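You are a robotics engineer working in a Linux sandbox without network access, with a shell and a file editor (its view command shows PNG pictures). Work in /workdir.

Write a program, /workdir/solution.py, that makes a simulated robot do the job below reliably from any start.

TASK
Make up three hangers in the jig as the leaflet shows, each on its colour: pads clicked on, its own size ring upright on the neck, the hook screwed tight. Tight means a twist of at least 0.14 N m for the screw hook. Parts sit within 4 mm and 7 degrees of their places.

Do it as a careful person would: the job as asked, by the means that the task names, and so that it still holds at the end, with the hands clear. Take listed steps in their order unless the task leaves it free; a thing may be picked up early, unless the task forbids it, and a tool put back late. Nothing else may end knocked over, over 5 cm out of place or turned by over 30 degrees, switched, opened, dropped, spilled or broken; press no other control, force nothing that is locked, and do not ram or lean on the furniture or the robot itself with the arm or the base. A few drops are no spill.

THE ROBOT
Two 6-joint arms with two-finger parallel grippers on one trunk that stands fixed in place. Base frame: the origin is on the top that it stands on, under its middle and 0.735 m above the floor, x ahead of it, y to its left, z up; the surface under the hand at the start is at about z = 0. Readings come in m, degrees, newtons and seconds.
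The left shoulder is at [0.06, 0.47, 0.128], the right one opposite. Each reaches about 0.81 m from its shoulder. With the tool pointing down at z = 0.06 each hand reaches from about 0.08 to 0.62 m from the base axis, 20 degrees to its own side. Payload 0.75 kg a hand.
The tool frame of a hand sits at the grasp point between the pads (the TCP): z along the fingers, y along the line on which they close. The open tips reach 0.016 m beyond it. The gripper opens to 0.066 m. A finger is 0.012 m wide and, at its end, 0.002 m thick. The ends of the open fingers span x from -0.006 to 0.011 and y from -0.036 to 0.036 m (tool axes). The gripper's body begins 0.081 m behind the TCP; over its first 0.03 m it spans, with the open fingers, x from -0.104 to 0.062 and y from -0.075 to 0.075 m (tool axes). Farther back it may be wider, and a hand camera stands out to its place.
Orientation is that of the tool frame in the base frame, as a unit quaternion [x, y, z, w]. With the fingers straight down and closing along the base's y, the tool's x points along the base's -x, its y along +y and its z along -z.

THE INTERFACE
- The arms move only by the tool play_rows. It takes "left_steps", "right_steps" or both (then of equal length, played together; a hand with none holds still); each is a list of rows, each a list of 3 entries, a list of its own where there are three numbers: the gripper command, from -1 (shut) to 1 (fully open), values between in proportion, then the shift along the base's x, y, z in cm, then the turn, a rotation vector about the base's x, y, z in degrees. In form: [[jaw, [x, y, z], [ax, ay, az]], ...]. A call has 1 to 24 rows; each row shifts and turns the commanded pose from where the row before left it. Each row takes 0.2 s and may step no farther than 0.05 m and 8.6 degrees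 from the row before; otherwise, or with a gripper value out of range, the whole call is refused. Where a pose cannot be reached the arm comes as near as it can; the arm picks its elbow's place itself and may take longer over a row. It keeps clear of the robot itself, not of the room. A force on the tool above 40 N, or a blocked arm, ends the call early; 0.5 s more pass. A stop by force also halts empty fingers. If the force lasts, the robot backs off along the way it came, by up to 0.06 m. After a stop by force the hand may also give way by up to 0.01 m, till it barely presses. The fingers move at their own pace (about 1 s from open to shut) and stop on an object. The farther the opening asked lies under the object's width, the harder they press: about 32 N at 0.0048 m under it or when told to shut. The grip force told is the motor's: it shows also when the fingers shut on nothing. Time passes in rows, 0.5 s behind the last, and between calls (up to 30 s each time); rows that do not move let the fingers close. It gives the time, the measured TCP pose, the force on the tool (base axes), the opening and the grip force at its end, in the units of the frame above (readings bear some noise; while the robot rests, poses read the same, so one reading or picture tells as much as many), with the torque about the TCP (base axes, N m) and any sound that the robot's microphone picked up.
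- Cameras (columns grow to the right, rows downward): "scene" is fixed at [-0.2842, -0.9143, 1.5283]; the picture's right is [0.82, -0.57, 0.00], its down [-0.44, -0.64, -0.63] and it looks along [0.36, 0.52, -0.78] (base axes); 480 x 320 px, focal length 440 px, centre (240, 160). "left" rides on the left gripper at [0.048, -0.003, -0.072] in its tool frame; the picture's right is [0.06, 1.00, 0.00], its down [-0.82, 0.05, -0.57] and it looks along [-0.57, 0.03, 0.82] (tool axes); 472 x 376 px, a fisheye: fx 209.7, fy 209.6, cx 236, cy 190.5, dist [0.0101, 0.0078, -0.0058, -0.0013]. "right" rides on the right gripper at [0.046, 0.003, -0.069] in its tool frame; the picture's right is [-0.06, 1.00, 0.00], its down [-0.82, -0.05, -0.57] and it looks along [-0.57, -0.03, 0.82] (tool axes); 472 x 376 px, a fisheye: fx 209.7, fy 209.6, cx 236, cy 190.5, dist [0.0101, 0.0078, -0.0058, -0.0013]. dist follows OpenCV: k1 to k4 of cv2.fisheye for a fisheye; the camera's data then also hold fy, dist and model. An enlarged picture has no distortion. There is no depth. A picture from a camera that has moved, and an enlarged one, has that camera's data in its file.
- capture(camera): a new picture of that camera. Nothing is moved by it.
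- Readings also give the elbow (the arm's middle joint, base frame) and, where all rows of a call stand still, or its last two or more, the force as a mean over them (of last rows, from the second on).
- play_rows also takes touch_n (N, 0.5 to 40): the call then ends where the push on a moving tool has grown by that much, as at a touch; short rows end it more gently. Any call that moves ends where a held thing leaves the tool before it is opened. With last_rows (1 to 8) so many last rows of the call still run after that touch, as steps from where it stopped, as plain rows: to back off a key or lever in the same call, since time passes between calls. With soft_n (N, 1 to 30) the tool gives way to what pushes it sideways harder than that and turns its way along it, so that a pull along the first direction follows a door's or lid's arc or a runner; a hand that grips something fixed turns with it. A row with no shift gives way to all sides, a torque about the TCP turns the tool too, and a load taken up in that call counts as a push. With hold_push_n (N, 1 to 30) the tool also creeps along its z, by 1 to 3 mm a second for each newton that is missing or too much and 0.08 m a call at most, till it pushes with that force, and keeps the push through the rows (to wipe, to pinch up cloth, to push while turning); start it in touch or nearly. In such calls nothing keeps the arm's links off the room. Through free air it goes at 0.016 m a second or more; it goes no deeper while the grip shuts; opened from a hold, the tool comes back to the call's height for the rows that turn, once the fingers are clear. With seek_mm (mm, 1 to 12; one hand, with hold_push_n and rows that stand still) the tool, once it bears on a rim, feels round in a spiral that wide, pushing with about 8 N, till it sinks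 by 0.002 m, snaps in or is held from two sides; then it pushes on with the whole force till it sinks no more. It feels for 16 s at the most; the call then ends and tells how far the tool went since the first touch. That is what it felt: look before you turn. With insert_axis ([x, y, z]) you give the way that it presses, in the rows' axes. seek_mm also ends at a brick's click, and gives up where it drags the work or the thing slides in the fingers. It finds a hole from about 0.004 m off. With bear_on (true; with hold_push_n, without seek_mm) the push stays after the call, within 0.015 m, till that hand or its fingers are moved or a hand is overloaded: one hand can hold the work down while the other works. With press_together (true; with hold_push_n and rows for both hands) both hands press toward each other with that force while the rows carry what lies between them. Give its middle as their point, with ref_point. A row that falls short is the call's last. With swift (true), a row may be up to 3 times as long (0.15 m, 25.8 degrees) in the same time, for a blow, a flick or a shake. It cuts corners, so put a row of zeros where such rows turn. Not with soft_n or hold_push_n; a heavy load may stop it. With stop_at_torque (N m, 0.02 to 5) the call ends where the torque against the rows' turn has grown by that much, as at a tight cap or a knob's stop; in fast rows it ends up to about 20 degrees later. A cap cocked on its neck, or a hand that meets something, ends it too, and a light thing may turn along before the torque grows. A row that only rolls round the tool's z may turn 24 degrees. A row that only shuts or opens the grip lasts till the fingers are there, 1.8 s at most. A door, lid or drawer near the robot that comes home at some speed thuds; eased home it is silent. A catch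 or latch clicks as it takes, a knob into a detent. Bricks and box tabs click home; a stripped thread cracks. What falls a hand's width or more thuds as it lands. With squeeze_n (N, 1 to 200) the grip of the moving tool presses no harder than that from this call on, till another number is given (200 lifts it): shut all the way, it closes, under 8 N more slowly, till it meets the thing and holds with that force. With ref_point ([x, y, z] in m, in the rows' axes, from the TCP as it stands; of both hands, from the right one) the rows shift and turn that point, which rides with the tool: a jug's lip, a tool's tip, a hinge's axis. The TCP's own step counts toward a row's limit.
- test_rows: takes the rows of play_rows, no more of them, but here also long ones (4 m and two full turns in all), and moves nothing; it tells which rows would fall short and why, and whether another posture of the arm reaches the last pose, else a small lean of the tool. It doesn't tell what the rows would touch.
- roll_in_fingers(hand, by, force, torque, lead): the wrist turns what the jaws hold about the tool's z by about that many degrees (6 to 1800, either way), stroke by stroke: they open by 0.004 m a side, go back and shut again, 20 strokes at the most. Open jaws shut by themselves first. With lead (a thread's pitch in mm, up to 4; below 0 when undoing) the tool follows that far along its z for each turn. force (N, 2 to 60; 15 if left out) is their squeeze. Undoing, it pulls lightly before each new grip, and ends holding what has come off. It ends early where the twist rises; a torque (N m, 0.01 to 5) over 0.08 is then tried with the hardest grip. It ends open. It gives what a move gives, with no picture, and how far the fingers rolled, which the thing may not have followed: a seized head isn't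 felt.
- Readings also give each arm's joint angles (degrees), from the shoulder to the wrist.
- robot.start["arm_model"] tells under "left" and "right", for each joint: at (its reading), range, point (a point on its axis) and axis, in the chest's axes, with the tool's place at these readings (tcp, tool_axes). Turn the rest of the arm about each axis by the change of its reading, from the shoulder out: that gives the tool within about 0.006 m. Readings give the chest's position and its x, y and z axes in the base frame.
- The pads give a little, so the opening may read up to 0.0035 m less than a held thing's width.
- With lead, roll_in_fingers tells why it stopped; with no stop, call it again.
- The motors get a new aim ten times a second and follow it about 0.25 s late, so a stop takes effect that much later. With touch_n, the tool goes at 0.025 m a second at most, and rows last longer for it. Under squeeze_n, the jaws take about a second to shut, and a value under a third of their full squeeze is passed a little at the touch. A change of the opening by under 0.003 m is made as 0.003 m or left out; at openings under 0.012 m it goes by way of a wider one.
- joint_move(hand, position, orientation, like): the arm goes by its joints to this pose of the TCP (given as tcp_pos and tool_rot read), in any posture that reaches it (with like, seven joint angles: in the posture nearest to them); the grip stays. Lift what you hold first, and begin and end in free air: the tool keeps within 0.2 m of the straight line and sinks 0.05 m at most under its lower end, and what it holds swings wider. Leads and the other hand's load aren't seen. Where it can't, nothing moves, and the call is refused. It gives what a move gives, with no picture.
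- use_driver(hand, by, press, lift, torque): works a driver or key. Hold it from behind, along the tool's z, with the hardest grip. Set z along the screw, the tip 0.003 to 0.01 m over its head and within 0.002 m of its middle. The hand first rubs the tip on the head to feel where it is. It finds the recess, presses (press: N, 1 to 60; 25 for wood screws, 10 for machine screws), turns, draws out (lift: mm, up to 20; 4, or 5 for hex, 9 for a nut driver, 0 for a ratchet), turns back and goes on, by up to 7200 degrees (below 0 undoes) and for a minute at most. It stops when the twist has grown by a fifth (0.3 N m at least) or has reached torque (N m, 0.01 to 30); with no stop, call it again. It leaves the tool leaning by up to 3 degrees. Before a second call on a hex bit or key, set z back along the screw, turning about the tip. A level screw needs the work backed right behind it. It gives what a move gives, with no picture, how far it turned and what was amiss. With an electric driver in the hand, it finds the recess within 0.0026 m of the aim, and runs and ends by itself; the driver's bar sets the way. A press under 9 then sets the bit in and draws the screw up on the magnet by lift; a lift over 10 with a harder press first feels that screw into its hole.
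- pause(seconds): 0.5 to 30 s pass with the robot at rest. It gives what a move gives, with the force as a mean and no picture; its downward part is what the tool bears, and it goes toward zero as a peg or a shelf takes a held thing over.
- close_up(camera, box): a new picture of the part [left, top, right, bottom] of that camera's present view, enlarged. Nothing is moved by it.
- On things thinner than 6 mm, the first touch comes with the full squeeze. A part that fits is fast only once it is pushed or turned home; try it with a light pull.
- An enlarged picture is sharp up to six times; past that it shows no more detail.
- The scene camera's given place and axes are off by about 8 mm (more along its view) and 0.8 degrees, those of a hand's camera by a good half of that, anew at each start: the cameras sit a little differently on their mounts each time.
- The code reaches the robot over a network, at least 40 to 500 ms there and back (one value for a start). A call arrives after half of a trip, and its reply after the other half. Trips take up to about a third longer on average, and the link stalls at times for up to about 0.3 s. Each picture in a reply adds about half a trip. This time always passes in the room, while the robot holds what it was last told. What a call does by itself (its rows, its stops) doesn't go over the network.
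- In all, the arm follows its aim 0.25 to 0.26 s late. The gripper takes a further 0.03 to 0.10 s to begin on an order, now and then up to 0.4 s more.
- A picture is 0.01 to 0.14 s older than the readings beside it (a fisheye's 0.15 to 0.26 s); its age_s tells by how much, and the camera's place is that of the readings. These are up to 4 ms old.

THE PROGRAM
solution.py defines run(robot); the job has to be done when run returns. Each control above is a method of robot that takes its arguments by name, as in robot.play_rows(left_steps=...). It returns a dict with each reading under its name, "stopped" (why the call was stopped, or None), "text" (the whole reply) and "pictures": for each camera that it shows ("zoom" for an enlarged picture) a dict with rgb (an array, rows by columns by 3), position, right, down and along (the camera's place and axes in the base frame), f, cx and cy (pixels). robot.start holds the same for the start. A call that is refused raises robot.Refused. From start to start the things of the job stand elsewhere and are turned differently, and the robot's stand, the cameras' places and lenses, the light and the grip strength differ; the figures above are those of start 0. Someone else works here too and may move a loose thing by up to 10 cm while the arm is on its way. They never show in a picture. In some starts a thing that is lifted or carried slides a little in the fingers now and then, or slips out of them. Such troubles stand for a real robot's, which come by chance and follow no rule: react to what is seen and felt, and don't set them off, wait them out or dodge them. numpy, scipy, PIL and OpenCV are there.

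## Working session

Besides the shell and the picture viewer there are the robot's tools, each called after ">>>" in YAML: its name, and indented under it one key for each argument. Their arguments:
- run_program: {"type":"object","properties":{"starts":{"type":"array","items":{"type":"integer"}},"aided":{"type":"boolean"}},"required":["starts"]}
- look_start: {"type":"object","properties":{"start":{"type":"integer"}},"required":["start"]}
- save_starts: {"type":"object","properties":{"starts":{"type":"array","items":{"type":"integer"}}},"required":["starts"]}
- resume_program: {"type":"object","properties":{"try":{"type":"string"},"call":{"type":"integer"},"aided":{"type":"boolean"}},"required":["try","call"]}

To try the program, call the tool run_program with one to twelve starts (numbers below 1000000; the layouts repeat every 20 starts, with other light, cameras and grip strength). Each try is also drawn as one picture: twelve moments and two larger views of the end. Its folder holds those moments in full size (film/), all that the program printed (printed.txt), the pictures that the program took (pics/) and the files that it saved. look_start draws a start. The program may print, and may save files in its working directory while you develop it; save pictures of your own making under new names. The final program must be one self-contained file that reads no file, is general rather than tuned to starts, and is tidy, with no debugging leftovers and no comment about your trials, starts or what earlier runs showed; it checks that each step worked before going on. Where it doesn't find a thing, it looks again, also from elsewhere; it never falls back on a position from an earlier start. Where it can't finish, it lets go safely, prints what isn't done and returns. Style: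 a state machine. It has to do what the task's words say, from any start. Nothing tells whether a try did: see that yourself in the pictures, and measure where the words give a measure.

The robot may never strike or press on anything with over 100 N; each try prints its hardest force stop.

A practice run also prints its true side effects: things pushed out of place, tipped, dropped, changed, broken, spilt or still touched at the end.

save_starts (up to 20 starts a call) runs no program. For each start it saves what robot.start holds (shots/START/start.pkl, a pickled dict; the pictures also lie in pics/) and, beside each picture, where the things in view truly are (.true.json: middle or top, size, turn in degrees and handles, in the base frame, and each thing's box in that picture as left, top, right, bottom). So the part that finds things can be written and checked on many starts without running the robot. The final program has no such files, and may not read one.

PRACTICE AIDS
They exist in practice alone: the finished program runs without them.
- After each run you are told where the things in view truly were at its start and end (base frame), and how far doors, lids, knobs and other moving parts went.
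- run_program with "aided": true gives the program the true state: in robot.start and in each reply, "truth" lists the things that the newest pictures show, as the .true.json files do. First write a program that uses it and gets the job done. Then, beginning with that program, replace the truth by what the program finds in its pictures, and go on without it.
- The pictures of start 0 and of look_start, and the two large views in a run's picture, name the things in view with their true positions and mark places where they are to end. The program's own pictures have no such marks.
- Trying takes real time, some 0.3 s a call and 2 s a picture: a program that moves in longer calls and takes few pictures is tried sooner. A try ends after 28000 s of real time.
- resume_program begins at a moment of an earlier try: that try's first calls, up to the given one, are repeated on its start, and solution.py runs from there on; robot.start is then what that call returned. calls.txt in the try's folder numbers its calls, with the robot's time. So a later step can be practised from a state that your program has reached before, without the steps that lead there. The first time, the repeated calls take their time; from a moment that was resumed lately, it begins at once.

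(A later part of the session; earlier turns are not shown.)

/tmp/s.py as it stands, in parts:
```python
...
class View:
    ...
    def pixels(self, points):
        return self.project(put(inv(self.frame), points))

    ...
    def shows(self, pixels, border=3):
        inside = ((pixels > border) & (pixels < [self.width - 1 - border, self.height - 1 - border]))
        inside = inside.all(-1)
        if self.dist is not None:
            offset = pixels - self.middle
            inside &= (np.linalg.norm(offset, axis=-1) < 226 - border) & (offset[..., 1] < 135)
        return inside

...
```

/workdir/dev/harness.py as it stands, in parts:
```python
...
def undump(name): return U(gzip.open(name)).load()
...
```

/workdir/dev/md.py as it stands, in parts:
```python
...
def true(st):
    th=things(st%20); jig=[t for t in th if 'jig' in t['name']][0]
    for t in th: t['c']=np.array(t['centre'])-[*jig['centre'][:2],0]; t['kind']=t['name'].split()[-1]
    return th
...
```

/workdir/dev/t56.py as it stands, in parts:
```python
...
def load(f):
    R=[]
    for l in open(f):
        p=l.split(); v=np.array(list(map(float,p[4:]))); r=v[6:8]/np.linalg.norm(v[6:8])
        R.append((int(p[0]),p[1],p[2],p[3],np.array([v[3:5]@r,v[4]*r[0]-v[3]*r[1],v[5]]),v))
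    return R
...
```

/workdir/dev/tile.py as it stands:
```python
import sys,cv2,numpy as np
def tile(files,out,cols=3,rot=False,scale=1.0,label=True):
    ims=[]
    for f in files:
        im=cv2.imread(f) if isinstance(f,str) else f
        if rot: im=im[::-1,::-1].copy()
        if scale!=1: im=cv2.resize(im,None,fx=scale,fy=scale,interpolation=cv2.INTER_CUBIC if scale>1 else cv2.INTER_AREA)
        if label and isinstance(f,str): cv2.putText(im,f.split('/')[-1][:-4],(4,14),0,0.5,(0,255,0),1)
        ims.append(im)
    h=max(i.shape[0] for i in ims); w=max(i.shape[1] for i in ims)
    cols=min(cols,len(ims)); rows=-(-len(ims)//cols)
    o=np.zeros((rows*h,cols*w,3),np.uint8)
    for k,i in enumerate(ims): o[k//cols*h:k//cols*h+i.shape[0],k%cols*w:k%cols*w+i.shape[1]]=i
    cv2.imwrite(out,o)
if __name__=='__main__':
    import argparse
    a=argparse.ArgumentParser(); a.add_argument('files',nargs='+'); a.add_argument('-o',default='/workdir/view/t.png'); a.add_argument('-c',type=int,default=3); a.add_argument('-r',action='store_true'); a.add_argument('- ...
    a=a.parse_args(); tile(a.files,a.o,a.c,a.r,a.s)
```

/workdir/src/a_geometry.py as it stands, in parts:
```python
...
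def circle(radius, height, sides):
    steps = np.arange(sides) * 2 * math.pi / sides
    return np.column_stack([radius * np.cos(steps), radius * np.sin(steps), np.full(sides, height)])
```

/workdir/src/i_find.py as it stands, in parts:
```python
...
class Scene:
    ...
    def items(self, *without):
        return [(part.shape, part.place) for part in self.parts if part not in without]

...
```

```bash
cd /workdir; awk '/^4[0-9][0-9] t/{p=1} /^480 t|^49[0-9] t/{p=0} p' runs/048_start76/trace.txt | cut -c1-170 | tail -42; echo; awk '/> hook of the yellow/{p=1} p' runs/048_start78/trace.txt | cut -c1-170 | head -70
```

```text
445 t661 grasp
    ! 447 right hand out of reach, approached as far as the arm can: row 2 (row 2: the arm would meet the robot's body; short by 0
  TROUBLE the fingers ran into something
grasp: the fingers ran into something
447 t665 recover
451 t671 choose
451 t671 review
    v92 follow 0.91 [-79.6  -0.2  31. ] lean 0.1
456 t678 choose
  > left pad of the yellow hanger right cost 5.1 final from [-155. -434.   18.] lean 31 cpu 0
456 t678 approach
    bearings False 0.0
    bearings False 0.0
    v93 pad ok 0.81/104 at [-154.9 -434.2   17.7] tilt 19 moved 0.0/0
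461 t684 grasp
    ! 463 right hand out of reach, approached as far as the arm can: row 2 (row 2: the arm would meet the robot's body; short by 0
  TROUBLE the fingers ran into something
grasp: the fingers ran into something
463 t688 recover
467 t694 choose
467 t694 review
    v94 follow 0.89 [-79.5  -0.5  31. ] lean 0.1
472 t701 choose
  > left pad of the yellow hanger right cost 5.1 final from [-155. -434.   18.] lean 31 cpu 0
472 t701 approach
    bearings False 0.0
    bearings False 0.0
    v95 pad ok 0.80/104 at [-154.9 -434.3   17.6] tilt 19 moved 0.1/0
477 t708 grasp
    ! 479 right hand out of reach, approached as far as the arm can: row 2 (row 2: the arm would meet the robot's body; short by 0
  TROUBLE the fingers ran into something
grasp: the fingers ran into something
479 t711 recover
483 t718 choose
483 t718 review
    v96 follow 0.87 [-79.5  -0.1  31. ] lean 0.1
488 t724 choose
  > left pad of the yellow hanger right cost 5.1 final from [-155. -434.   18.] lean 31 cpu 0
488 t724 approach
    bearings False 0.0
    bearings False 0.0
    v97 pad ok 0.81/104 at [-155.2 -434.4   17.5] tilt 19 moved 0.3/0

  > hook of the yellow hanger right cost 10.6 final from [ 176. -281.   24.] lean 45 cpu 0
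869 t1288 approach
    v166 hook NO 0.22/275 at [ 175.4 -279.6   19.6] tilt 95 moved 8.0/10
874 t1297 survey
    v167 hook ok 0.55/312 at [ 179.3 -283.4   23.7] tilt 103 moved 7.7/6
882 t1307 choose
882 t1307 make_room
882 t1307 choose
  > hook of the yellow hanger right cost 12.1 final from [ 179. -283.   24.] lean 52 cpu 0
882 t1307 approach
    v168 hook NO 0.10/184 at [ 142.5 -292.1   20.5] tilt 91 moved 37.0/30
888 t1317 survey
    v169 hook ok 0.55/299 at [ 179.2 -283.5   23.2] tilt 103 moved 6.9/10
896 t1328 choose
896 t1328 make_room
896 t1328 choose
  > hook of the yellow hanger right cost 13.9 rest [  28.1 -229.5   23.9] [96 26 22] from [ 179. -283.   23.] lean 4 cpu 2
896 t1328 approach
    v170 hook ok 0.47/271 at [ 179.3 -283.5   24.4] tilt 102 moved 1.2/9
901 t1335 grasp
  TROUBLE the hook is not in the fingers
grasp: the hook is not in the fingers
905 t1341 recover
907 t1343 choose
907 t1343 review
    v171 follow 0.88 [-79.4   0.4  31. ] lean 0.1
912 t1351 choose
  > hook of the yellow hanger right cost 12.0 final from [ 179. -283.   24.] lean 54 cpu 0
912 t1351 approach
    v172 hook NO 0.15/182 at [ 140.2 -290.8   20.4] tilt 91 moved 39.9/32
917 t1357 survey
    v173 hook ok 0.55/301 at [ 179.1 -283.7   23. ] tilt 103 moved 7.1/8
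925 t1368 choose
925 t1368 make_room
925 t1368 choose
  > hook of the yellow hanger right cost 13.9 rest [  28.1 -229.5   23.9] [96 26 22] from [ 179. -284.   23.] lean 6 cpu 2
925 t1368 approach
    v174 hook ok 0.47/269 at [ 179.3 -283.4   24.4] tilt 102 moved 1.2/8
930 t1375 grasp
  TROUBLE the hook is not in the fingers
grasp: the hook is not in the fingers
934 t1381 recover
936 t1384 choose
936 t1384 review
    v175 follow 0.87 [-79.1   0.4  31. ] lean 0.2
941 t1391 choose
  > hook of the yellow hanger right cost 12.0 final from [ 179. -283.   24.] lean 54 cpu 0
941 t1391 approach
    v176 hook NO 0.32/288 at [ 173.  -278.    14.6] tilt 91 moved 18.2/18
947 t1402 survey
    v177 hook ok 0.63/304 at [ 179.2 -283.2   23. ] tilt 103 moved 7.3/8
954 t1410 choose
954 t1410 make_room
954 t1410 choose
  > hook of the yellow hanger right cost 13.9 rest [  28.1 -229.5   23.9] [96 26 22] from [ 179. -283.   23.] lean 6 cpu 2
954 t1410 approach
    v178 hook ok 0.46/271 at [ 179.6 -283.3   23.9] tilt 102 moved 0.8/6
960 t1424 grasp
  TROUBLE the hook is not in the fingers
grasp: the hook is not in the fingers
964 t1430 recover
967 t1434 choose
967 t1434 review
    v179 follow 0.85 [-79.2   0.3  31. ] lean 0.2
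972 t1441 choose
  > hook of the yellow hanger right cost 12.0 final from [ 180. -283.   24.] lean 53 cpu 0
972 t1441 approach
    v180 hook NO 0.34/282 at [ 173.1 -278.6   13.5] tilt 90 moved 18.3/16
978 t1452 survey
    v181 hook ok 0.64/303 at [ 179.  -283.4   22.9] tilt 102 moved 7.4/7
```

```bash
cd /workdir; grep -n "hook.*at \[ *17[0-9]" runs/048_start78/trace.txt | head -5; cat dev/vs.sh; dev/vs.sh 048_start78 3 0.9 166 167 168 170 176 177
```

```text
17:    v11 hook ok 0.51/255 at [ 176.3 -280.9   23.8] tilt 103 moved 5.6/5
424:    v166 hook NO 0.22/275 at [ 175.4 -279.6   19.6] tilt 95 moved 8.0/10
426:    v167 hook ok 0.55/312 at [ 179.3 -283.4   23.7] tilt 103 moved 7.7/6
434:    v169 hook ok 0.55/299 at [ 179.2 -283.5   23.2] tilt 103 moved 6.9/10
440:    v170 hook ok 0.47/271 at [ 179.3 -283.5   24.4] tilt 102 moved 1.2/9
#!/bin/bash
# vs.sh RUN_START cols scale n n n...
d=$(ls -d /workdir/runs/$1); c=$2; s=$3; shift 3; f=""
for n in "$@"; do f="$f $(ls $d/v/$(printf %03d $n)_*)"; done
python3 /workdir/dev/tile.py $f -c $c -s $s
```

View /workdir/view/t.png

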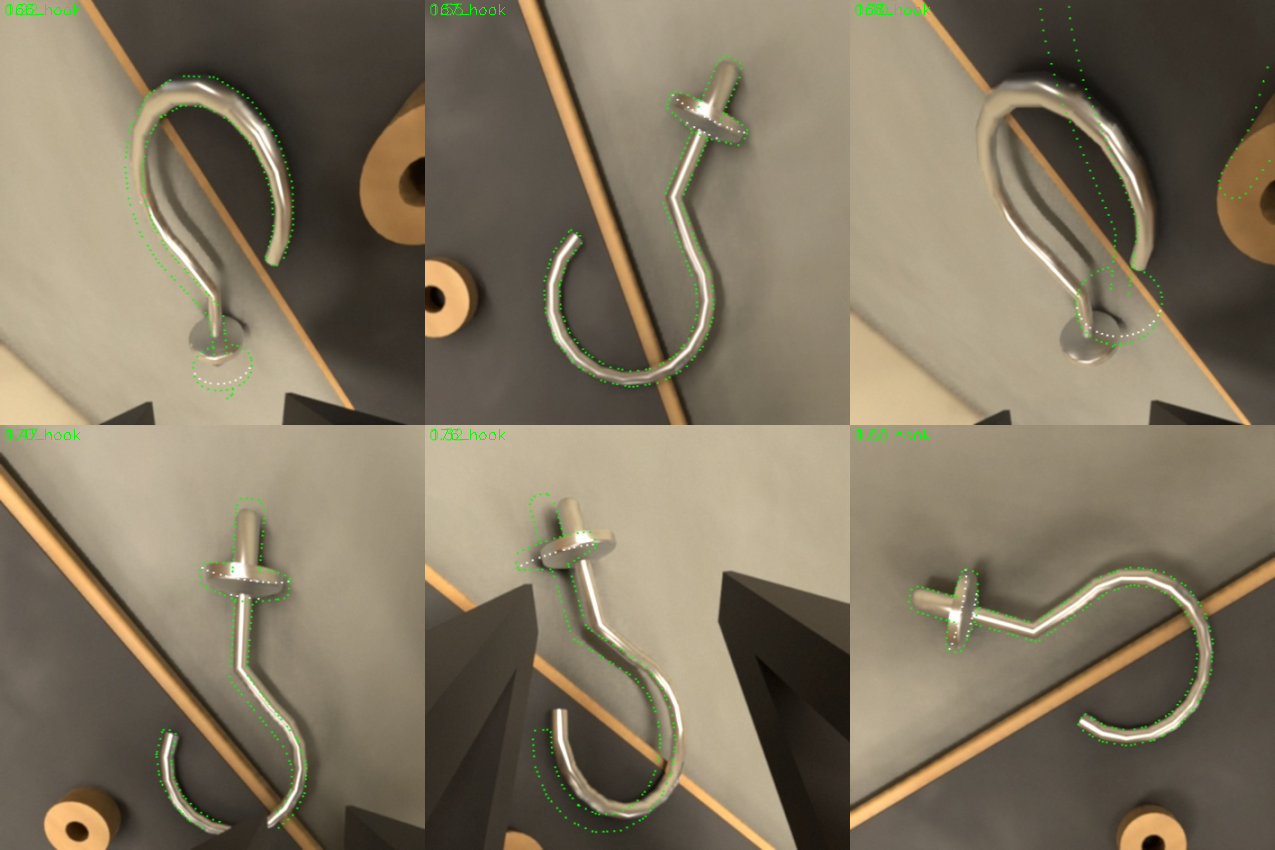

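```bash
cd /workdir; cat src/d_parts.py; sed -n 1,209p src/e_kinematics.py
```

```text
from c_models import *  # DEV


# ---------------------------------------------------------------------------------------------
# The parts. Each has z up as it sits in the finished hanger, and x along the hanger.
# ---------------------------------------------------------------------------------------------

NECK_TOP, COLLAR_TOP, PEG_AT, PEG_TOP, ARM_TOP = 88.2, 72.3, 114.0, 33.0, 26.0
CHANNEL_TOP, PAD_TOP, PAD_END = 9.0, 21.0, 22.76
RING_RADIUS, RING_TOP = 13.5, 14.6
STUB, LOOP_AT, LOOP_RADIUS, WIRE = 12.0, 50.0, 21.0, 2.1


def make_hanger(colour):
    hanger = Shape(1.5)
    sections = [(13, 44.2, 72, 5.87), (22, 42.5, 70.2, 5.87), (31, 38, 65.5, 5.87), (42, 29.8, 57, 5.87),
                (55, 18.2, 44.6, 5.87), (66, 9.1, 35.6, 5.87), (74, 4.3, 30.3, 5.87), (82, 1.4, 27.1, 5.87),
                (90, 0, ARM_TOP, 5.87), (136, 0, ARM_TOP, 5.87), (140, 2.8, 21.7, 4.74)]
    bevel = 0.84
    half = np.array([[(x, side * y, z) for side in (1, -1) for y, z in (
        (wide - bevel, low), (wide, low + bevel), (wide, high - bevel), (wide - bevel, high))[::side]]
        for x, low, high, wide in sections])
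    loops = np.concatenate([half[::-1] * [-1, 1, 1], half])
    hanger.loft(loops, colour, 60, solid=False)
    for pair in zip(loops, loops[1:]):
        hanger.lump(pair)
    hanger.lathe([(11.04, 68.2), (11.04, COLLAR_TOP)], ANY, spacing=0.7)
    hanger.lathe([(7.46, COLLAR_TOP - 1), (7.46, NECK_TOP)], ANY, spacing=0.7)
    hanger.mark(circle(3.38, NECK_TOP, 16), DARK, 0.7)
    for end in (-1, 1):
        hanger.lathe([(3, ARM_TOP - 1), (3, PEG_TOP - 1.5), (2, PEG_TOP)], ANY, (end * PEG_AT, 0, 0), 16, spacing=0.7)
    return hanger


def pad_plan():
    way = circle(1, 0, 40) @ turn(Z * 4.5)
    return way * (np.abs(way) ** 3.5).sum(1, keepdims=True) ** (-1 / 3.5) * (22.9, 17, 0)


def make_pad():
    pad = Shape(2.5)
    plan = pad_plan()
    loops = np.array([plan * scale + Z * z for scale, z in ((0.97, 0), (1, 11.1), (0.8, 17.9), (0.5, 19.9), (0.1, PAD_TOP))])
    pad.loft(loops, PALE, 70, solid=False)
    pad.samples = pad.samples[(np.abs(pad.samples[:, 1]) > 6.7 * MM) | (pad.samples[:, 2] > CHANNEL_TOP * MM)]
    for side in (-1, 1):
        mouth = np.array([(side * PAD_END, y, z) for y, z in ((-6.5, 0), (-6.5, CHANNEL_TOP), (6.5, CHANNEL_TOP), (6.5, 0))])
        pad.edges(mouth[:-1], mouth[1:], np.tile(side * X, (3, 1)), np.array([Y, -Z, -Y]), PALE, 1, 0.8)
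        lip = np.array([(-PAD_END, side * 6.5, 0), (PAD_END, side * 6.5, 0)])
        pad.edges(lip[:1], lip[1:], -Z[None], -side * Y[None], PALE, 1, 1.5)
        foot = np.vstack([plan[side * plan[:, 1] > 6.5], lip])
        pad.lump([foot * 0.97, foot + Z * 11])
    hole = circle(3.3, CHANNEL_TOP - 0.3, 16)
    ahead = np.roll(hole, -1, 0)
    pad.edges(hole, ahead, np.tile(-Z, (16, 1)), unit((hole + ahead) * (X + Y)), DARK, 2, 0.6)
    loops[0, :, 2] = CHANNEL_TOP
    pad.lump(loops)
    return pad


def make_ring(colour):
    ring = Shape(1)
    profile = [(8.1, 0), (RING_RADIUS, 0), (RING_RADIUS, RING_TOP), (8.1, RING_TOP)]
    ring.lathe(profile + profile[:1], colour, solid=False)
    ring.samples[np.hypot(*ring.samples[:, :2].T) < 10 * MM, 12] = ANY
    loops = np.array([circle(radius, z, 16) for radius, z in profile])
    for k in range(16):
        ring.lump(loops[:, [k - 1, k]])
    return ring


def wire_path():
    """The middle line of the hook, from the flange to the open end."""
    steps = np.radians(np.linspace(-39, 206, 13))
    loop = LOOP_RADIUS * np.column_stack([np.cos(steps), 0 * steps, np.sin(steps)]) + Z * LOOP_AT
    return np.vstack([Z * 4, Z * 22, loop])


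def make_hook():
    hook = Shape(1.3)
    path = wire_path()
    legs = unit(np.diff(path, axis=0))
    along = unit(np.vstack([legs[:1], legs[1:] + legs[:-1], legs[-1:]]))
    across = np.cross(Y, along) / np.append(1, (along[1:] * legs).sum(1))[:, None]
    rim = circle(WIRE, 0, 12)
    loops = path[:, None] + rim[:, :1] * across[:, None] + rim[:, 1:2] * Y
    hook.loft(loops, METAL, 179, solid=False)
    for pair in zip(loops, loops[1:]):
        hook.lump(pair)
    hook.lathe([(10, 0), (10, 3), (3, 5)], METAL, spacing=0.7)
    hook.lathe([(2, -STUB), (3, 1.5 - STUB), (3, 0.5)], METAL, sides=16, crease=179, spacing=0.7)
    return hook


HANGERS = {colour: make_hanger(colour) for colour in PATCHES}
RINGS = {colour: make_ring(colour) for colour in PATCHES}
PAD, HOOK = make_pad(), make_hook()
from d_parts import *  # DEV


# ---------------------------------------------------------------------------------------------
# Kinematics. The world frame is the jig's: its origin lies on the table under the jig's middle.
# ---------------------------------------------------------------------------------------------

SHOULDERS = {"left": np.array([0.06, 0.47, 0.128]), "right": np.array([0.06, -0.47, 0.128])}
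UPPER_ARM, FOREARM, WRIST = np.array([0.05955, 0, 0.3]), 0.3, 0.1997
JOINT_LOW = np.array([-120, -70, 27, -140, 12, -169])
JOINT_HIGH = np.array([120, 66, 150, 140, 121, 169])
DOWNWARD = np.diag([-1.0, 1.0, -1.0])


def hinge(axis, degrees):
    """Rotation matrices about the y (1) or z (2) axis."""
    radians = np.radians(degrees)
    a, b = (axis + 1) % 3, (axis + 2) % 3
    result = np.zeros(np.shape(radians) + (3, 3))
    result[..., axis, axis] = 1
    result[..., a, a] = result[..., b, b] = np.cos(radians)
    result[..., b, a] = np.sin(radians)
    result[..., a, b] = -np.sin(radians)
    return result


def links(joints):
    """The elbow, the wrist and the tool's pose, from the shoulder."""
    q = np.moveaxis(joints, -1, 0)
    waist = hinge(2, q[0])
    forearm = waist @ hinge(1, q[1] + q[2])
    elbow = waist @ hinge(1, q[1]) @ UPPER_ARM
    wrist = elbow + FOREARM * forearm[..., 2]
    tool = np.zeros(q.shape[1:] + (4, 4))
    tool[..., :3, :3] = forearm @ hinge(2, q[3]) @ hinge(1, q[4]) @ hinge(2, q[5])
    tool[..., :3, 3] = wrist + WRIST * tool[..., :3, 2]
    tool[..., 3, 3] = 1
    return elbow, wrist, tool


def solve(tool):
    """Joint angles for tool poses that are given from the shoulder; out of reach the elbow is straight."""
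    wrist = tool[..., :3, 3] - WRIST * tool[..., :3, 2]
    upper, crook = norm(UPPER_ARM), math.atan2(UPPER_ARM[0], UPPER_ARM[2])
    bend = np.arccos(np.clip(((wrist ** 2).sum(-1) - upper ** 2 - FOREARM ** 2) / (2 * upper * FOREARM), -1, 1))
    waist = np.degrees(np.arctan2(wrist[..., 1], wrist[..., 0]))
    lift = np.degrees(np.arctan2(np.hypot(wrist[..., 0], wrist[..., 1]), wrist[..., 2]) - crook
                      - np.arctan2(FOREARM * np.sin(bend), upper + FOREARM * np.cos(bend)))
    elbow = np.degrees(bend + crook)
    rest = np.swapaxes(hinge(2, waist) @ hinge(1, lift + elbow), -1, -2) @ tool[..., :3, :3]
    return np.stack([waist, lift, elbow, np.degrees(np.arctan2(rest[..., 1, 2], rest[..., 0, 2])),
                     np.degrees(np.arccos(np.clip(rest[..., 2, 2], -1, 1))),
                     np.degrees(np.arctan2(rest[..., 2, 1], -rest[..., 2, 0]))], -1)


def leeway(joints):
    """How many degrees the joints keep from the ends of their working range."""
    return np.minimum(joints - JOINT_LOW, JOINT_HIGH - joints).min(-1)


def pointing(yaw=0.0, lean=0.0):
    """The tool pointing down, then leant towards where its camera looks, which is along yaw."""
    return turn(Z * yaw) @ turn(Y * -lean) @ DOWNWARD


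def differences(a, b):
    """Poses b as small shifts and turns (radians) in the axes of poses a."""
    back = np.swapaxes(a[..., :3, :3], -1, -2)
    shift = (back @ (b[..., :3, 3] - a[..., :3, 3])[..., None])[..., 0]
    return np.concatenate([shift, Rotation.from_matrix(back @ b[..., :3, :3]).as_rotvec()], -1)


class Kinematics:
    """Where the tool truly is at given joint readings, as learnt from pictures of the bench.

    The unknowns are the shoulder's pose, the zero of each joint and a small offset of the tool.
    """

    PRIOR = np.concatenate([[0.04, 0.04, 0.005], np.radians([0.6, 0.6, 5, 0.8, 0.8, 0.8, 3.5, 1.5, 4]),
                            [0.0015] * 3, np.radians([0.4] * 3)])
    SCATTER = np.concatenate([[0.4 * MM] * 3, np.radians([0.1] * 3)])

    def __init__(self, shoulder, values=np.zeros(18), doubt=np.diag(PRIOR ** 2)):
        self.origin, self.values, self.doubt = shoulder, values, doubt
        self.first_values, self.first_weight = values, np.linalg.inv(doubt)
        self.sightings = []

    def loosened(self):
        """The same knowledge of the arm, for a bench that may have been pushed aside."""
        slip = np.concatenate([[0.01, 0.01, 0, 0, 0, math.radians(1)], np.zeros(12)])
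        return Kinematics(self.origin, self.values, self.doubt + np.diag(slip ** 2))

    @property
    def shoulder(self):
        return self.origin @ nudge(self.values[:6])

    def tool(self, joints, values=None):
        values = self.values if values is None else values
        return self.origin @ nudge(values[:6]) @ links(joints + np.degrees(values[6:12]))[2] @ nudge(values[12:])

    def joints(self, tools):
        return solve(inv(self.shoulder) @ tools @ inv(nudge(self.values[12:]))) - np.degrees(self.values[6:12])

    def slopes(self, joints):
        now = self.tool(joints)
        return np.stack([differences(now, self.tool(joints, self.values + step))
                         for step in np.eye(18) * 1e-6], -1) * 1e6

    def spread(self, joints):
        """The doubt of the tool's pose, along (m) and about (degrees) its own axes."""
        slopes = self.slopes(joints)
        sigma = np.sqrt(np.diag(slopes @ self.doubt @ slopes.T) + self.SCATTER ** 2)
        return np.concatenate([sigma[:3], np.degrees(sigma[3:])])

    def learn(self, joints, tool, doubt):
        self.sightings.append((joints, tool, np.linalg.inv(doubt + np.diag(self.SCATTER ** 2))))
        joints, tools, weights = map(np.array, zip(*self.sightings))
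        for attempt in range(4 if len(joints) < 12 else 2):
            misses, slopes = differences(self.tool(joints), tools), self.slopes(joints)
            surprise = np.einsum("ni,nij,nj->n", misses, weights, misses)
            trust = 1 / (1 + surprise / 20) if attempt or len(joints) >= 12 else np.ones(len(joints))
            weighted = np.swapaxes(slopes, 1, 2) @ (weights * trust[:, None, None])
            self.doubt = np.linalg.inv((weighted @ slopes).sum(0) + self.first_weight)
            self.values = self.values + self.doubt @ (
                (weighted @ misses[..., None]).sum(0)[:, 0] - self.first_weight @ (self.values - self.first_values))


# ---------------------------------------------------------------------------------------------
# Keeping clear of things
# ---------------------------------------------------------------------------------------------

def crate(low, high, spacing):
    """Points all over a box, in m, from sizes in mm."""
    axes = [np.linspace(a, b, math.ceil((b - a) / spacing) + 1) for a, b in zip(low, high)]
    points = np.stack(np.meshgrid(*axes), -1).reshape(-1, 3)
    return points[(np.isclose(points, low) | np.isclose(points, high)).any(1)] * MM


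def finger_points():
    """Points on the finger that lies towards +y, from its inner face at the tip."""
    sections = np.array([(16, -1.5, 8.5, 0, 1.6), (-30, -18, 17.5, 4.6, 22), (-55, -29, 34, 6, 30),
                         (-81, -24, 22, 6, 30)])
    rows = []
    for z in (16, 12, 8, 3, -2, -8, -14, -21, -29, -37, -46, -55, -66):
        low, high, inner, outer = (np.interp(-z, -sections[:, 0], sections[:, n]) for n in range(1, 5))
        rows += [(x, y, z) for x in np.linspace(low, high, math.ceil((high - low) / 9) + 1)
                 for y in np.linspace(inner, outer, math.ceil((outer - inner) / 9) + 1)]
    return np.array(rows) * MM


FINGER_POINTS = finger_points()
BODY_POINTS = np.vstack([crate((-23, -75, -108), (23, 75, -81), 16), crate((-34, -30, -135), (34, 30, -85), 20),
                         crate((-104, -23, -135), (-50, 23, -84), 18), crate((42, -10, -88), (62, 10, -66), 22)])


class Room:
    """The height of everything that stands on the table."""

    CELL = 2 * MM
    CORNER = np.array([-0.5, -0.76])
    SIZE = (500, 760)

    def __init__(self, items, ground=None):
        self.heights = np.zeros(self.SIZE, np.float32) if ground is None else ground.heights.copy()
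        self.widened = {}
        for shape, place in items:
            for lump in shape.lumps:
                self.stamp(lump, place)

    def cells(self, points):
        cells = np.rint((points[..., :2] - self.CORNER) / self.CELL).astype(int)
        return cells[..., 0].clip(0, self.SIZE[0] - 1), cells[..., 1].clip(0, self.SIZE[1] - 1)

    def stamp(self, lump, place):
        window = tuple(slice(max(c.min() - 1, 0), c.max() + 2) for c in self.cells(put(place, lump.points)))
        x, y = (self.CORNER[n] + np.arange(self.SIZE[n])[window[n]] * self.CELL for n in (0, 1))
        normals = lump.planes[:, :3] @ place[:3, :3].T
        room = normals @ place[:3, 3] - lump.planes[:, 3] + np.hypot(normals[:, 0], normals[:, 1]) * self.CELL / 2
        rise = np.where(np.abs(normals[:, 2]) < 1e-6, 1e-6, normals[:, 2])
        levels = (room - x[:, None, None] * normals[:, 0] - y[:, None] * normals[:, 1]) / rise
        top = np.minimum(levels[..., rise > 0].min(-1), put(place, lump.points)[:, 2].max())
        solid = top >= levels[..., rise < 0].max(-1)
        self.heights[window] = np.maximum(self.heights[window], np.where(solid, top, 0))

    def level(self, points, radius=0.0):
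        """The greatest height within a radius of each point."""
        cells = round(radius / self.CELL)
        if cells not in self.widened:
            form = cv2.MORPH_ELLIPSE if 1 < cells < 8 else cv2.MORPH_RECT
            self.widened[cells] = cv2.dilate(self.heights, cv2.getStructuringElement(form, (2 * cells + 1,) * 2))
        return self.widened[cells][self.cells(points)]

    def trimmed(self):
        """The same room with all its edges set back a little."""
        room = Room([])
        room.heights = cv2.erode(self.heights, np.ones((5, 5)))
        return room

    def headroom(self, tools, points, radius):
        """How far points that ride on each pose stay above things."""
        spots = points @ np.swapaxes(tools[..., :3, :3], -1, -2) + tools[..., None, :3, 3]
        return (spots[..., 2] - self.level(spots, radius)).min(-1)

    def admits(self, tools, opening, margin, under=None):
        """Whether the hand is clear at each pose: by margin to the sides, by under below the fingers."""
        finger = FINGER_POINTS + Y * opening / 2
        under = margin if under is None else under
        return ((self.headroom(tools, np.vstack([finger, finger * [1, -1, 1]]), margin) > under)
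                & (self.headroom(tools, BODY_POINTS, margin + 7 * MM) > margin + 2 * MM))
```

```bash
cd /workdir; cat src/c_models.py src/g_setup.py; cat src/b_vision.py | sed -n 95,217p
```

```text
from b_vision import *  # DEV

BOARD = np.array([165.1, 420.5])
BOARD_TOP = 11.0
SOCKETS = [(115.4, -351.3), (115.4, -283.3), (115.4, -215.2)]
SOCKET_TOP = 24.7
RACK = [215.3, 277.6, 339.9]
PLATE_TOP = 31.0
PITCH = 80.0
PATCHES = {YELLOW: -1, RED: 0, BLUE: 1}


def make_bench():
    """The jig on its board, with the hook sockets and the hanger rack; the jig's middle is the origin."""
    bench = Shape(4)
    bench.box((-109.5, -154.5, BOARD_TOP), (109.5, 154.5, PLATE_TOP), WOOD)
    rail = [(0, PLATE_TOP), (8.4, PLATE_TOP), (8.4, 43), (2.5, 43), (0, 39.1)]
    stop = [(0, PLATE_TOP), (11, PLATE_TOP), (11, 43), (2.5, 43), (0, 39.1)]
    for colour, k in PATCHES.items():
        x = k * PITCH
        bench.mark([(x + dx, y, PLATE_TOP) for dx, y in ((-20, -45), (20, -45), (20, 45), (-20, 45))], colour, 2)
        bench.lathe([(9.3, BOARD_TOP), (9.3, SOCKET_TOP)], WOOD, (*SOCKETS[k + 1], 0), 24)
        for end in (-1, 1):
            bench.loft([[(x + dx, end * (140.9 + dy), z) for dy, z in stop] for dx in (-14.85, 14.85)],
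                       ANY, 30, spacing=2)
            for side in (-1, 1):
                bench.loft([[(x + side * (6.45 + dx), end * y, z) for dx, z in rail] for y in (105, 140.9)],
                           ANY, 30, spacing=2)
                y = RACK[k + 1]
                bench.box((end * 105.5, y + side * 6.6, BOARD_TOP), (end * 135, y + side * 12.5, 22), WOOD)
    a, b = BOARD - 5
    bench.mark([(-a, -b, BOARD_TOP), (-a, b, BOARD_TOP), (a, b, BOARD_TOP), (a, -b, BOARD_TOP)], WOOD)
    bench.lump([(x * BOARD[0], y * BOARD[1], z) for x in (-1, 1) for y in (-1, 1) for z in (0, BOARD_TOP - 0.3)])
    return bench


def make_surroundings():
    """The leaflet on its stand, the tub and the two walls, all a little larger than they are."""
    things = Shape(9)
    things.lump([(x, y, z) for y in (-290, 270) for x, z in ((188, 0), (335, 290), (420, 290), (420, 0))])
    for low, high in (((-170, -760, 0), (240, -545, 85)), ((-500, 640, 0), (500, 760, 900)),
                      ((400, -760, 0), (500, 760, 900))):
        things.lump(list(itertools.product(*zip(low, high))))
    return things


def make_stand():
    """The robot's own fixed parts, in its base frame."""
    stand = Shape(9)
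    for x, y, radius, top in ((0, 0, 62, 900), (60, 470, 115, 50), (60, -470, 115, 50), (60, 470, 85, 200),
                              (60, -470, 85, 200)):
        stand.lump([circle(radius, z, 12) + (x, y, 0) for z in (0, top)])
    return stand


def make_finger(side):
    finger = Shape(0.7)
    tip = [(-1.5, -0.07, 16), (8.53, -0.07, 16), (8.53, 1.52, 16), (-1.5, 1.52, 16)]
    root = [(-18.1, 4.59, -30), (17.39, 4.59, -30), (17.39, 22.59, -30), (-18.1, 17.6, -30)]
    finger.loft(np.array([tip, root]) * [1, side, 1], DARK, crease=179)
    finger.lump(np.array(root + [(x, y, -58) for x in (-29, 23) for y in (7, 28)]) * [1, side, 1])
    finger.lump([(x, side * y, z) for x, z in ((-29, -50), (20, -42), (29, -45), (33, -56), (22, -81),
                                              (-24, -81)) for y in (6, 30)])
    return finger


BENCH, SURROUNDINGS, STAND = make_bench(), make_surroundings(), make_stand()
FINGERS = {side: make_finger(side) for side in (-1, 1)}


def fingers_at(opening):
    return [(FINGERS[side], pose((0, side * opening / 2, 0))) for side in (-1, 1)]
from f_arm import *  # DEV


# ---------------------------------------------------------------------------------------------
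# Finding the jig, and calibrating an arm on it
# ---------------------------------------------------------------------------------------------

def painted(rgb, colour):
    """Where a picture shows the paint of the parts of that colour."""
    r, g, b = np.moveaxis(rgb, -1, 0)
    total = r + g + b + 30
    if colour == YELLOW:
        return (g - b > 0.235 * total) & (r - g < 0.22 * total)
    if colour == RED:
        return (r - g > 0.26 * total) & (g - b < 0.1 * total)
    return b - r > 0.11 * total


def blobs(mask, least):
    """The pixels (column, row) of each patch of a mask."""
    count, labels, stats, _ = cv2.connectedComponentsWithStats(mask.astype(np.uint8))
    return [np.argwhere(labels == n)[:, ::-1] for n in range(1, count) if stats[n, cv2.CC_STAT_AREA] >= least]


def guess_jig(view):
    """Poses of the jig that go with the red and blue patches in a view, the likeliest first."""
    rgb = cv2.GaussianBlur(view.rgb.astype(np.float32), (0, 0), 1)
    patches = {}
    for colour in (RED, BLUE):
        boxes = [cv2.minAreaRect(view.on_level(blob, PLATE_TOP * MM)[:, :2].astype(np.float32) / MM)
                 for blob in blobs(painted(rgb, colour), 120)]
        patches[colour] = [box for box in boxes if 25 < min(box[1]) < 60 and 50 < max(box[1]) < 120]
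    guesses = []
    for red, blue in itertools.product(patches[RED], patches[BLUE]):
        way = np.subtract(blue[0], red[0])
        if abs(norm(way) - PITCH) < 25:
            whole = max(red, blue, key=lambda box: max(box[1]))
            yaw = heading(way) + wrap(whole[2] - heading(way), 90)
            place = pose((*np.multiply(whole[0], MM), 0), turn(Z * yaw)) @ pose(-X * PITCH * MM * (whole is blue))
            guesses.append((abs(norm(way) - PITCH), place))
    return [place for _, place in sorted(guesses, key=lambda guess: guess[0])]


def posture(arm, place, yaw=0.0, lean=0.0):
    """Joint angles for a pose in the robot's own frame; y and yaw count towards the arm's side."""
    side = np.sign(SHOULDERS[arm.side][1])
    return solve(pose(np.multiply(place, (1, side, 1)) - SHOULDERS[arm.side], pointing(side * yaw, lean)))


def park(arm):
    return posture(arm, (0.27, 0.5, 0.27), 0, 0)


def calibrate_camera(arm):
    for place, yaw, lean in (((0.38, 0.40, 0.31), 10, 45), ((0.30, 0.50, 0.30), 40, 40), ((0.33, 0.3, 0.3), 0, 0)):
        arm.anchor()
        arm.follow([posture(arm, place, yaw, lean)], rest=2)
        if arm.find_mount():
            return
    raise Trouble(f"the {arm.side} camera does not show its fingers")


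def find_jig(arm):
    tilts = [spin(axis * 4 * way) for axis in (Z, X, Y) for way in (1, -1)]
    for place, yaw in (((0.29, 0.09, 0.25), -10), ((0.24, 0.03, 0.25), -30), ((0.33, 0.25, 0.27), -45),
                       ((0.2, 0.15, 0.3), 0)):
        arm.follow([posture(arm, place, yaw)], rest=2)
        arm.kinematics = Kinematics(pose(SHOULDERS[arm.side]))
        view = arm.look()
        for jig in guess_jig(view):
            arm.kinematics = Kinematics(inv(jig) @ pose(SHOULDERS[arm.side]))
            arm.pose_view(view)
            pivots = [inv(view.tool) @ tilt @ view.tool for tilt in tilts]
            if arm.take_bearings(view, guesses=[np.eye(4), *pivots]):
                return [view]
    raise Trouble("the jig is not in sight")


def calibrate_joints(arm):
    """Looks at the jig from different postures. Returns the views."""
    views = find_jig(arm)
    nods = [spin(axis * 3 * way) for axis in (Z, X, Y) for way in (1, -1)]
    for place, yaw, lean in (((0.34, 0.10, 0.22), -60, 10), ((0.36, 0.20, 0.21), -90, 30), ((0.3, 0.02, 0.21), 45, -20),
                             ((0.24, 0.12, 0.21), 0, 25), ((0.37, 0.13, 0.21), -150, 5), ((0.38, 0.05, 0.23), -20, 15)):
        arm.follow([posture(arm, place, yaw, lean)], rest=2)
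        view = arm.look()
        if arm.take_bearings(view, guesses=[np.eye(4), *nods]):
            views.append(view)
    if len(views) < 4:
        raise Trouble(f"the {arm.side} arm could not be calibrated")
    for view in views:
        arm.pose_view(view)
    return views
        samples = shape.samples if only is None else shape.samples[only(shape.samples[:, :3])]
        eye = put(inv(place), view.frame[:3, 3])
        sight = unit(eye - samples[:, :3])
        face_a, face_b = (samples[:, 6:9] * sight).sum(1), (samples[:, 9:12] * sight).sum(1)
        creased = samples[:, 13]
        rim = ((face_a > 0) != (face_b > 0)) & (creased < 2)
        keep = rim | ((creased == 1) & (np.minimum(face_a, face_b) > 0.08))
        keep |= (creased == 2) & (face_a > 0.15)
        samples, rim = samples[keep], rim[keep] | (creased[keep] == 2)
        points = put(place, samples[:, :3])
        pixels = view.pixels(points)
        along = view.pixels(points + samples[:, 3:6] @ place[:3, :3].T * 1e-5) - pixels
        length = np.linalg.norm(along, axis=1) * 1e5 * samples[:, 14]
        keep = np.flatnonzero(view.shows(pixels) & ((points - view.frame[:3, 3]) @ view.frame[:3, 2] > 0.01))
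        keep = keep[np.diff(np.floor(np.cumsum(np.minimum(length[keep] / pitch, 1)) + 0.5), prepend=0) > 0]
        keep = keep[~view.screened(points[keep])]
        for other, where in ((shape, place), *others):
            back = inv(where)
            keep = keep[~other.blocks(put(back, points[keep]), put(back, view.frame[:3, 3]), -0.25 * MM)]
        samples = samples[keep]
        self.local, self.pixels, self.along = samples[:, :3], pixels[keep], unit(along[keep])
        outward = (samples[:, 6:9] * (samples[:, 13:14] < 2) + samples[:, 9:12]) @ place[:3, :3].T
        across = self.along[:, ::-1] * [1, -1]
        sense = ((view.pixels(points[keep] + outward * 1e-5) - self.pixels) * across).sum(1)
        self.across = across * np.where(sense < 0, -1, 1)[:, None]
        self.colour = np.where(rim[keep], samples[:, 12], ANY)
        scale = view.focal[0] * MM / norm(eye)
        self.calm = int(np.clip(2.2 * scale + 2, 4, 14)) if METAL in self.colour else 0

    def find(self, reach):
        """Notes the three best edges across each sample: their offsets and strengths."""
        stride = max(1.0, reach / 14)
        count = math.ceil(reach / stride) + 4
        steps = np.arange(-count, count + 1 + self.calm) * stride
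        self.offsets = self.strengths = np.zeros((0, 3))
        if not len(self.pixels):
            return
        line = self.pixels[:, None] + steps[:, None] * self.across[:, None]
        taps = np.array([-1.5, 0, 1.5]) * stride
        rgb = self.view.colours(np.concatenate([line + t * self.along[:, None] for t in taps]))
        rgb = rgb.reshape(3, len(line), -1, 3).mean(0)
        inner, outer = (rgb[:, :-4] + rgb[:, 1:-3]) / 2, (rgb[:, 3:-1] + rgb[:, 4:]) / 2
        step = 0.35 * np.linalg.norm(np.log((inner + 10) / (outer + 10)), axis=2) / math.sqrt(3)
        for colour in np.unique(self.colour[self.colour != ANY]):
            rows = self.colour == colour
            if colour != METAL:
                signed = tint(inner[rows], colour) - tint(outer[rows], colour)
                step[rows] = np.maximum(signed, 0.6 * step[rows]) if colour == PALE else signed
        middle = step[:, 1:-1]
        peaks = np.where((middle >= step[:, :-2]) & (middle > step[:, 2:]), middle, 0)
        if self.calm:
            # Polished metal has strong edges within it; its rim is the one with none farther out.
            beyond = np.max([np.roll(middle, -k, 1) for k in range(3, self.calm + 1)], 0)
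            rims = 0.015 + 0.1 * (peaks / (peaks + 0.03) - beyond / (beyond + 0.03) - 0.1)
            peaks = np.where((self.colour == METAL)[:, None], rims, peaks)
            peaks[:, -self.calm:] = 0
        peaks *= self.view.shows(line[:, 3:-3], 1)
        best = np.argsort(-peaks, 1)[:, :3]
        rows = np.arange(len(line))[:, None]
        window = rgb[rows[..., None], best[..., None] + np.arange(7)]
        first, last = window[:, :, :2].mean(2), window[:, :, -2:].mean(2)
        change = (first - last)[:, :, None]
        share = ((window - last[:, :, None]) * change).sum(3) / ((change * change).sum(3) + 1e-6)
        shift = np.clip(share[:, :, 1:-1].clip(-0.1, 1.1).sum(2) - 2.5, -1.5, 1.5)
        self.offsets = steps[best + 3] + shift * stride
        self.strengths = np.clip((peaks[rows, best] - 0.015) / 0.07, 0, 1)


class Fit:
    """Moves a pivot, and the shapes that ride on it, till their edges lie on those in the views.

    spread holds the doubt of the first guess, along (m) and about (degrees) the pivot's axes.
    reaches are the widths of the search in pixels, one for each round. parts lists the shapes
    with their poses on the pivot, or gives that list for a view.
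    """

    def __init__(self, views, parts, pivot, spread, reaches, others=(), only=None, pitch=5.0):
        sigma = np.concatenate([spread[:3], np.radians(spread[3:])])
        self.pivot = pivot = tidy(pivot)
        for reach in reaches:
            self.outlines = []
            for view in views:
                riders = parts(view) if callable(parts) else parts
                placed = [(shape, self.pivot @ place) for shape, place in riders]
                for n, (shape, place) in enumerate(placed):
                    rest = [*placed[:n], *placed[n + 1:], *others]
                    outline = Outline(view, shape, place, rest, pitch, only)
                    outline.find(reach)
                    outline.riding = put(riders[n][1], outline.local)
                    self.outlines.append(outline)
            self.count = sum(len(outline.pixels) for outline in self.outlines)
            self.share, self.doubt = 0.0, np.diag(sigma ** 2)
            self.misses = np.full(self.count, np.inf)
            if self.count < 8:
                break
            self.settle(pivot, sigma, reach)
        self.motion = self.pivot @ inv(pivot)
        self.error = math.sqrt(np.trace(self.doubt[:3, :3]))

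    def shifts(self, pivot):
        return np.concatenate([((o.view.pixels(put(pivot, o.riding)) - o.pixels) * o.across).sum(1)
                               for o in self.outlines])

    def settle(self, start, sigma, reach):
        offsets = np.concatenate([outline.offsets for outline in self.outlines])
        strengths = np.concatenate([outline.strengths for outline in self.outlines])
        origin = self.pivot
        slope = np.column_stack([self.shifts(origin @ nudge(step)) for step in np.eye(6) * 1e-5]) * 1e5
        moved = inv(start) @ origin
        before = np.concatenate([moved[:3, 3], np.radians(turn_of(moved))])
        change = np.zeros(6)
        for width in np.geomspace(max(reach / 2, 1), max(reach / 10, 0.6), 10):
            miss = offsets - (slope @ change)[:, None]
            weight = strengths * np.exp(-0.5 * (miss / width) ** 2)
            weight /= weight.sum(1, keepdims=True) + 0.1
            scale = 1 / (4 * width ** 2)
            normal = scale * (slope.T * weight.sum(1)) @ slope + np.diag(sigma ** -2.0)
            pull = scale * slope.T @ (weight * miss).sum(1) - (before + change) / sigma ** 2
            change += np.linalg.solve(normal, pull)
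        self.pivot = origin @ nudge(change)
        self.doubt = np.linalg.inv(normal)
        self.misses = np.where(strengths > 0.25, np.abs(miss), np.inf).min(1)
        self.share = float(np.mean(self.misses < max(1.5, reach / 5)))
```

```bash
cd /workdir; ls runs/048_start75; ls runs/048_start75/film | head -30; cat runs/048_start75/printed.txt | head; python3 - <<'E'
import json,glob
names=set()
for f in sorted(glob.glob('shots/*/pics/*.true.json')+glob.glob('shots/*/*.true.json'))[:60]:
    t=json.load(open(f)); t=t['things'] if isinstance(t,dict) else t
    for x in t:
        if x['name'] not in names: names.add(x['name']); print({k:v for k,v in x.items() if k!='box'})
E
```

```text
calls.txt
ck
film
film.png
log.pkl
m
pics
printed.txt
slides.txt
solution.py
src
trace.txt
v
00_0s.png
01_52s.png
02_94s.png
03_150s.png
04_246s.png
05_393s.png
06_538s.png
07_740s.png
08_922s.png
09_1138s.png
10_1335s.png
11_1570s.png
{'name': 'yellow hanger', 'centre': [0.37, 0.367, 0.055], 'size': [0.28, 0.022, 0.088], 'yaw': 0.0, 'tilt': 0, 'foot_top_z': [0.011, 0.099]}
{'name': 'yellow size ring', 'centre': [0.404, -0.148, 0.019], 'size': [0.027, 0.027, 0.015], 'yaw': -45.0, 'tilt': 0, 'foot_top_z': [0.011, 0.026]}
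{'name': 'red hanger', 'centre': [0.417, 0.445, 0.055], 'size': [0.28, 0.022, 0.088], 'yaw': 3.0, 'tilt': 0, 'foot_top_z': [0.011, 0.099]}
{'name': 'red size ring', 'centre': [0.187, -0.049, 0.013], 'size': [0.027, 0.027, 0.015], 'yaw': -85.0, 'tilt': 90, 'foot_top_z': [-0.005, 0.03]}
{'name': 'blue hanger', 'centre': [0.37, 0.305, 0.055], 'size': [0.28, 0.022, 0.088], 'yaw': 0.0, 'tilt': 0, 'foot_top_z': [0.011, 0.099]}
{'name': 'blue size ring', 'centre': [0.363, -0.339, 0.014], 'size': [0.027, 0.027, 0.015], 'yaw': -43.0, 'tilt': 36, 'foot_top_z': [-0.003, 0.031]}
{'name': 'screw hook', 'centre': [0.514, -0.002, 0.017], 'size': [0.047, 0.02, 0.086], 'yaw': 138.0, 'tilt': 97, 'foot_top_z': [-0.001, 0.036]}
{'name': 'shoulder pad', 'centre': [0.429, -0.205, 0.022], 'size': [0.044, 0.034, 0.021], 'yaw': 100.0, 'tilt': 0, 'foot_top_z': [0.011, 0.032]}
{'name': 'hanger jig', 'centre': [0.37, 0.09, 0.027], 'size': [0.31, 0.22, 0.032], 'yaw': -90.0, 'tilt': 0, 'foot_top_z': [0.011, 0.043]}
{'name': 'black work board', 'centre': [0.37, 0.04, 0.013], 'size': [0.84, 0.33, 0.025], 'yaw': -90.0, 'tilt': 0, 'foot_top_z': [0.0, 0.025]}
```

```bash
cd /workdir/dev; cat > t68.py <<'E'
from harness import *
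import glob
tiles=[]
for run in ['048_start78','048_start80','048_start85','048_start74']:
    best=None
    for f in sorted(glob.glob(f'/workdir/runs/{run}/m/f*.gz')):
        views=undump(f)[0]; v=views[0]
        pts=np.array([(x,y,0) for x in (188,230) for y in range(-300,301,50)])*MM
        n=v.shows(v.pixels(pts)).sum()+0.
        n-=abs(v.frame[0,3]-0.1)*30
        if best is None or n>best[0]: best=(n,v)
    v=best[1]; img=cv2.resize(np.uint8(np.clip(v.rgb*200/np.percentile(v.rgb,98),0,255))[...,::-1],None,fx=1.35,fy=1.35)
    for x,c in ((188,(0,0,255)),(200,(0,255,0)),(210,(255,0,0)),(220,(255,255,0))):
        for y in range(-290,271,10):
            p=v.pixels(np.array([x,y,0])*MM)*1.35; cv2.circle(img,(int(p[0]),int(p[1])),1,c,-1)
    tiles.append(img)
cv2.imwrite('/workdir/view/t.png',np.vstack([np.hstack(tiles[:2]),np.hstack(tiles[2:])]))
E
python3 t68.py
```

```text
(no output)
```

View /workdir/view/t.png

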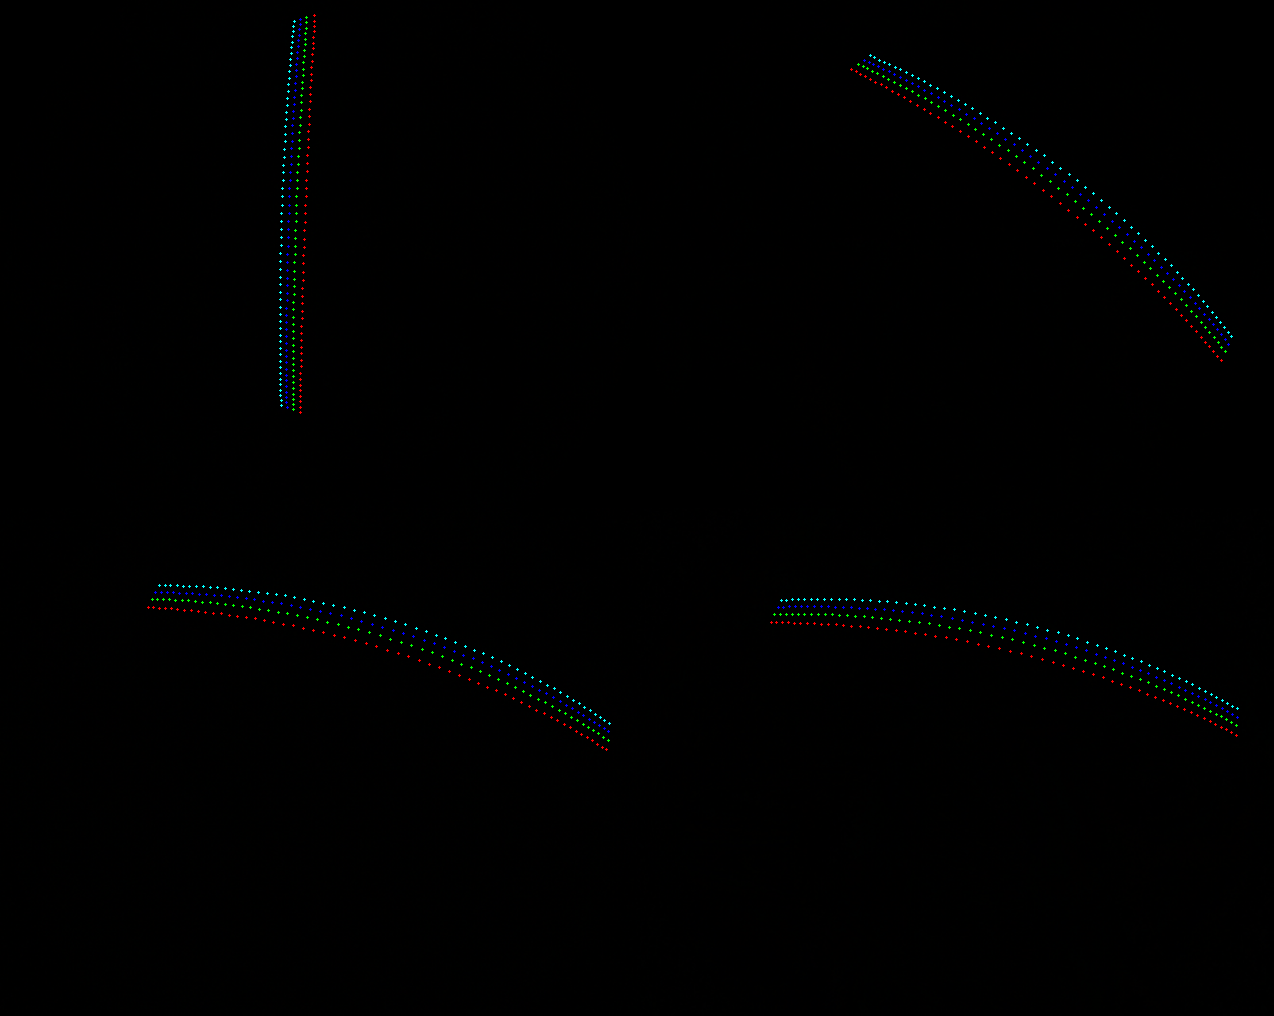

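```bash
cd /workdir/dev; sed -i 's/v.rgb\*200\//v.rgb*200.\//; s/range(-290,271,10)/range(-290,271,20)/' t68.py; python3 t68.py
```

```text
(no output)
```

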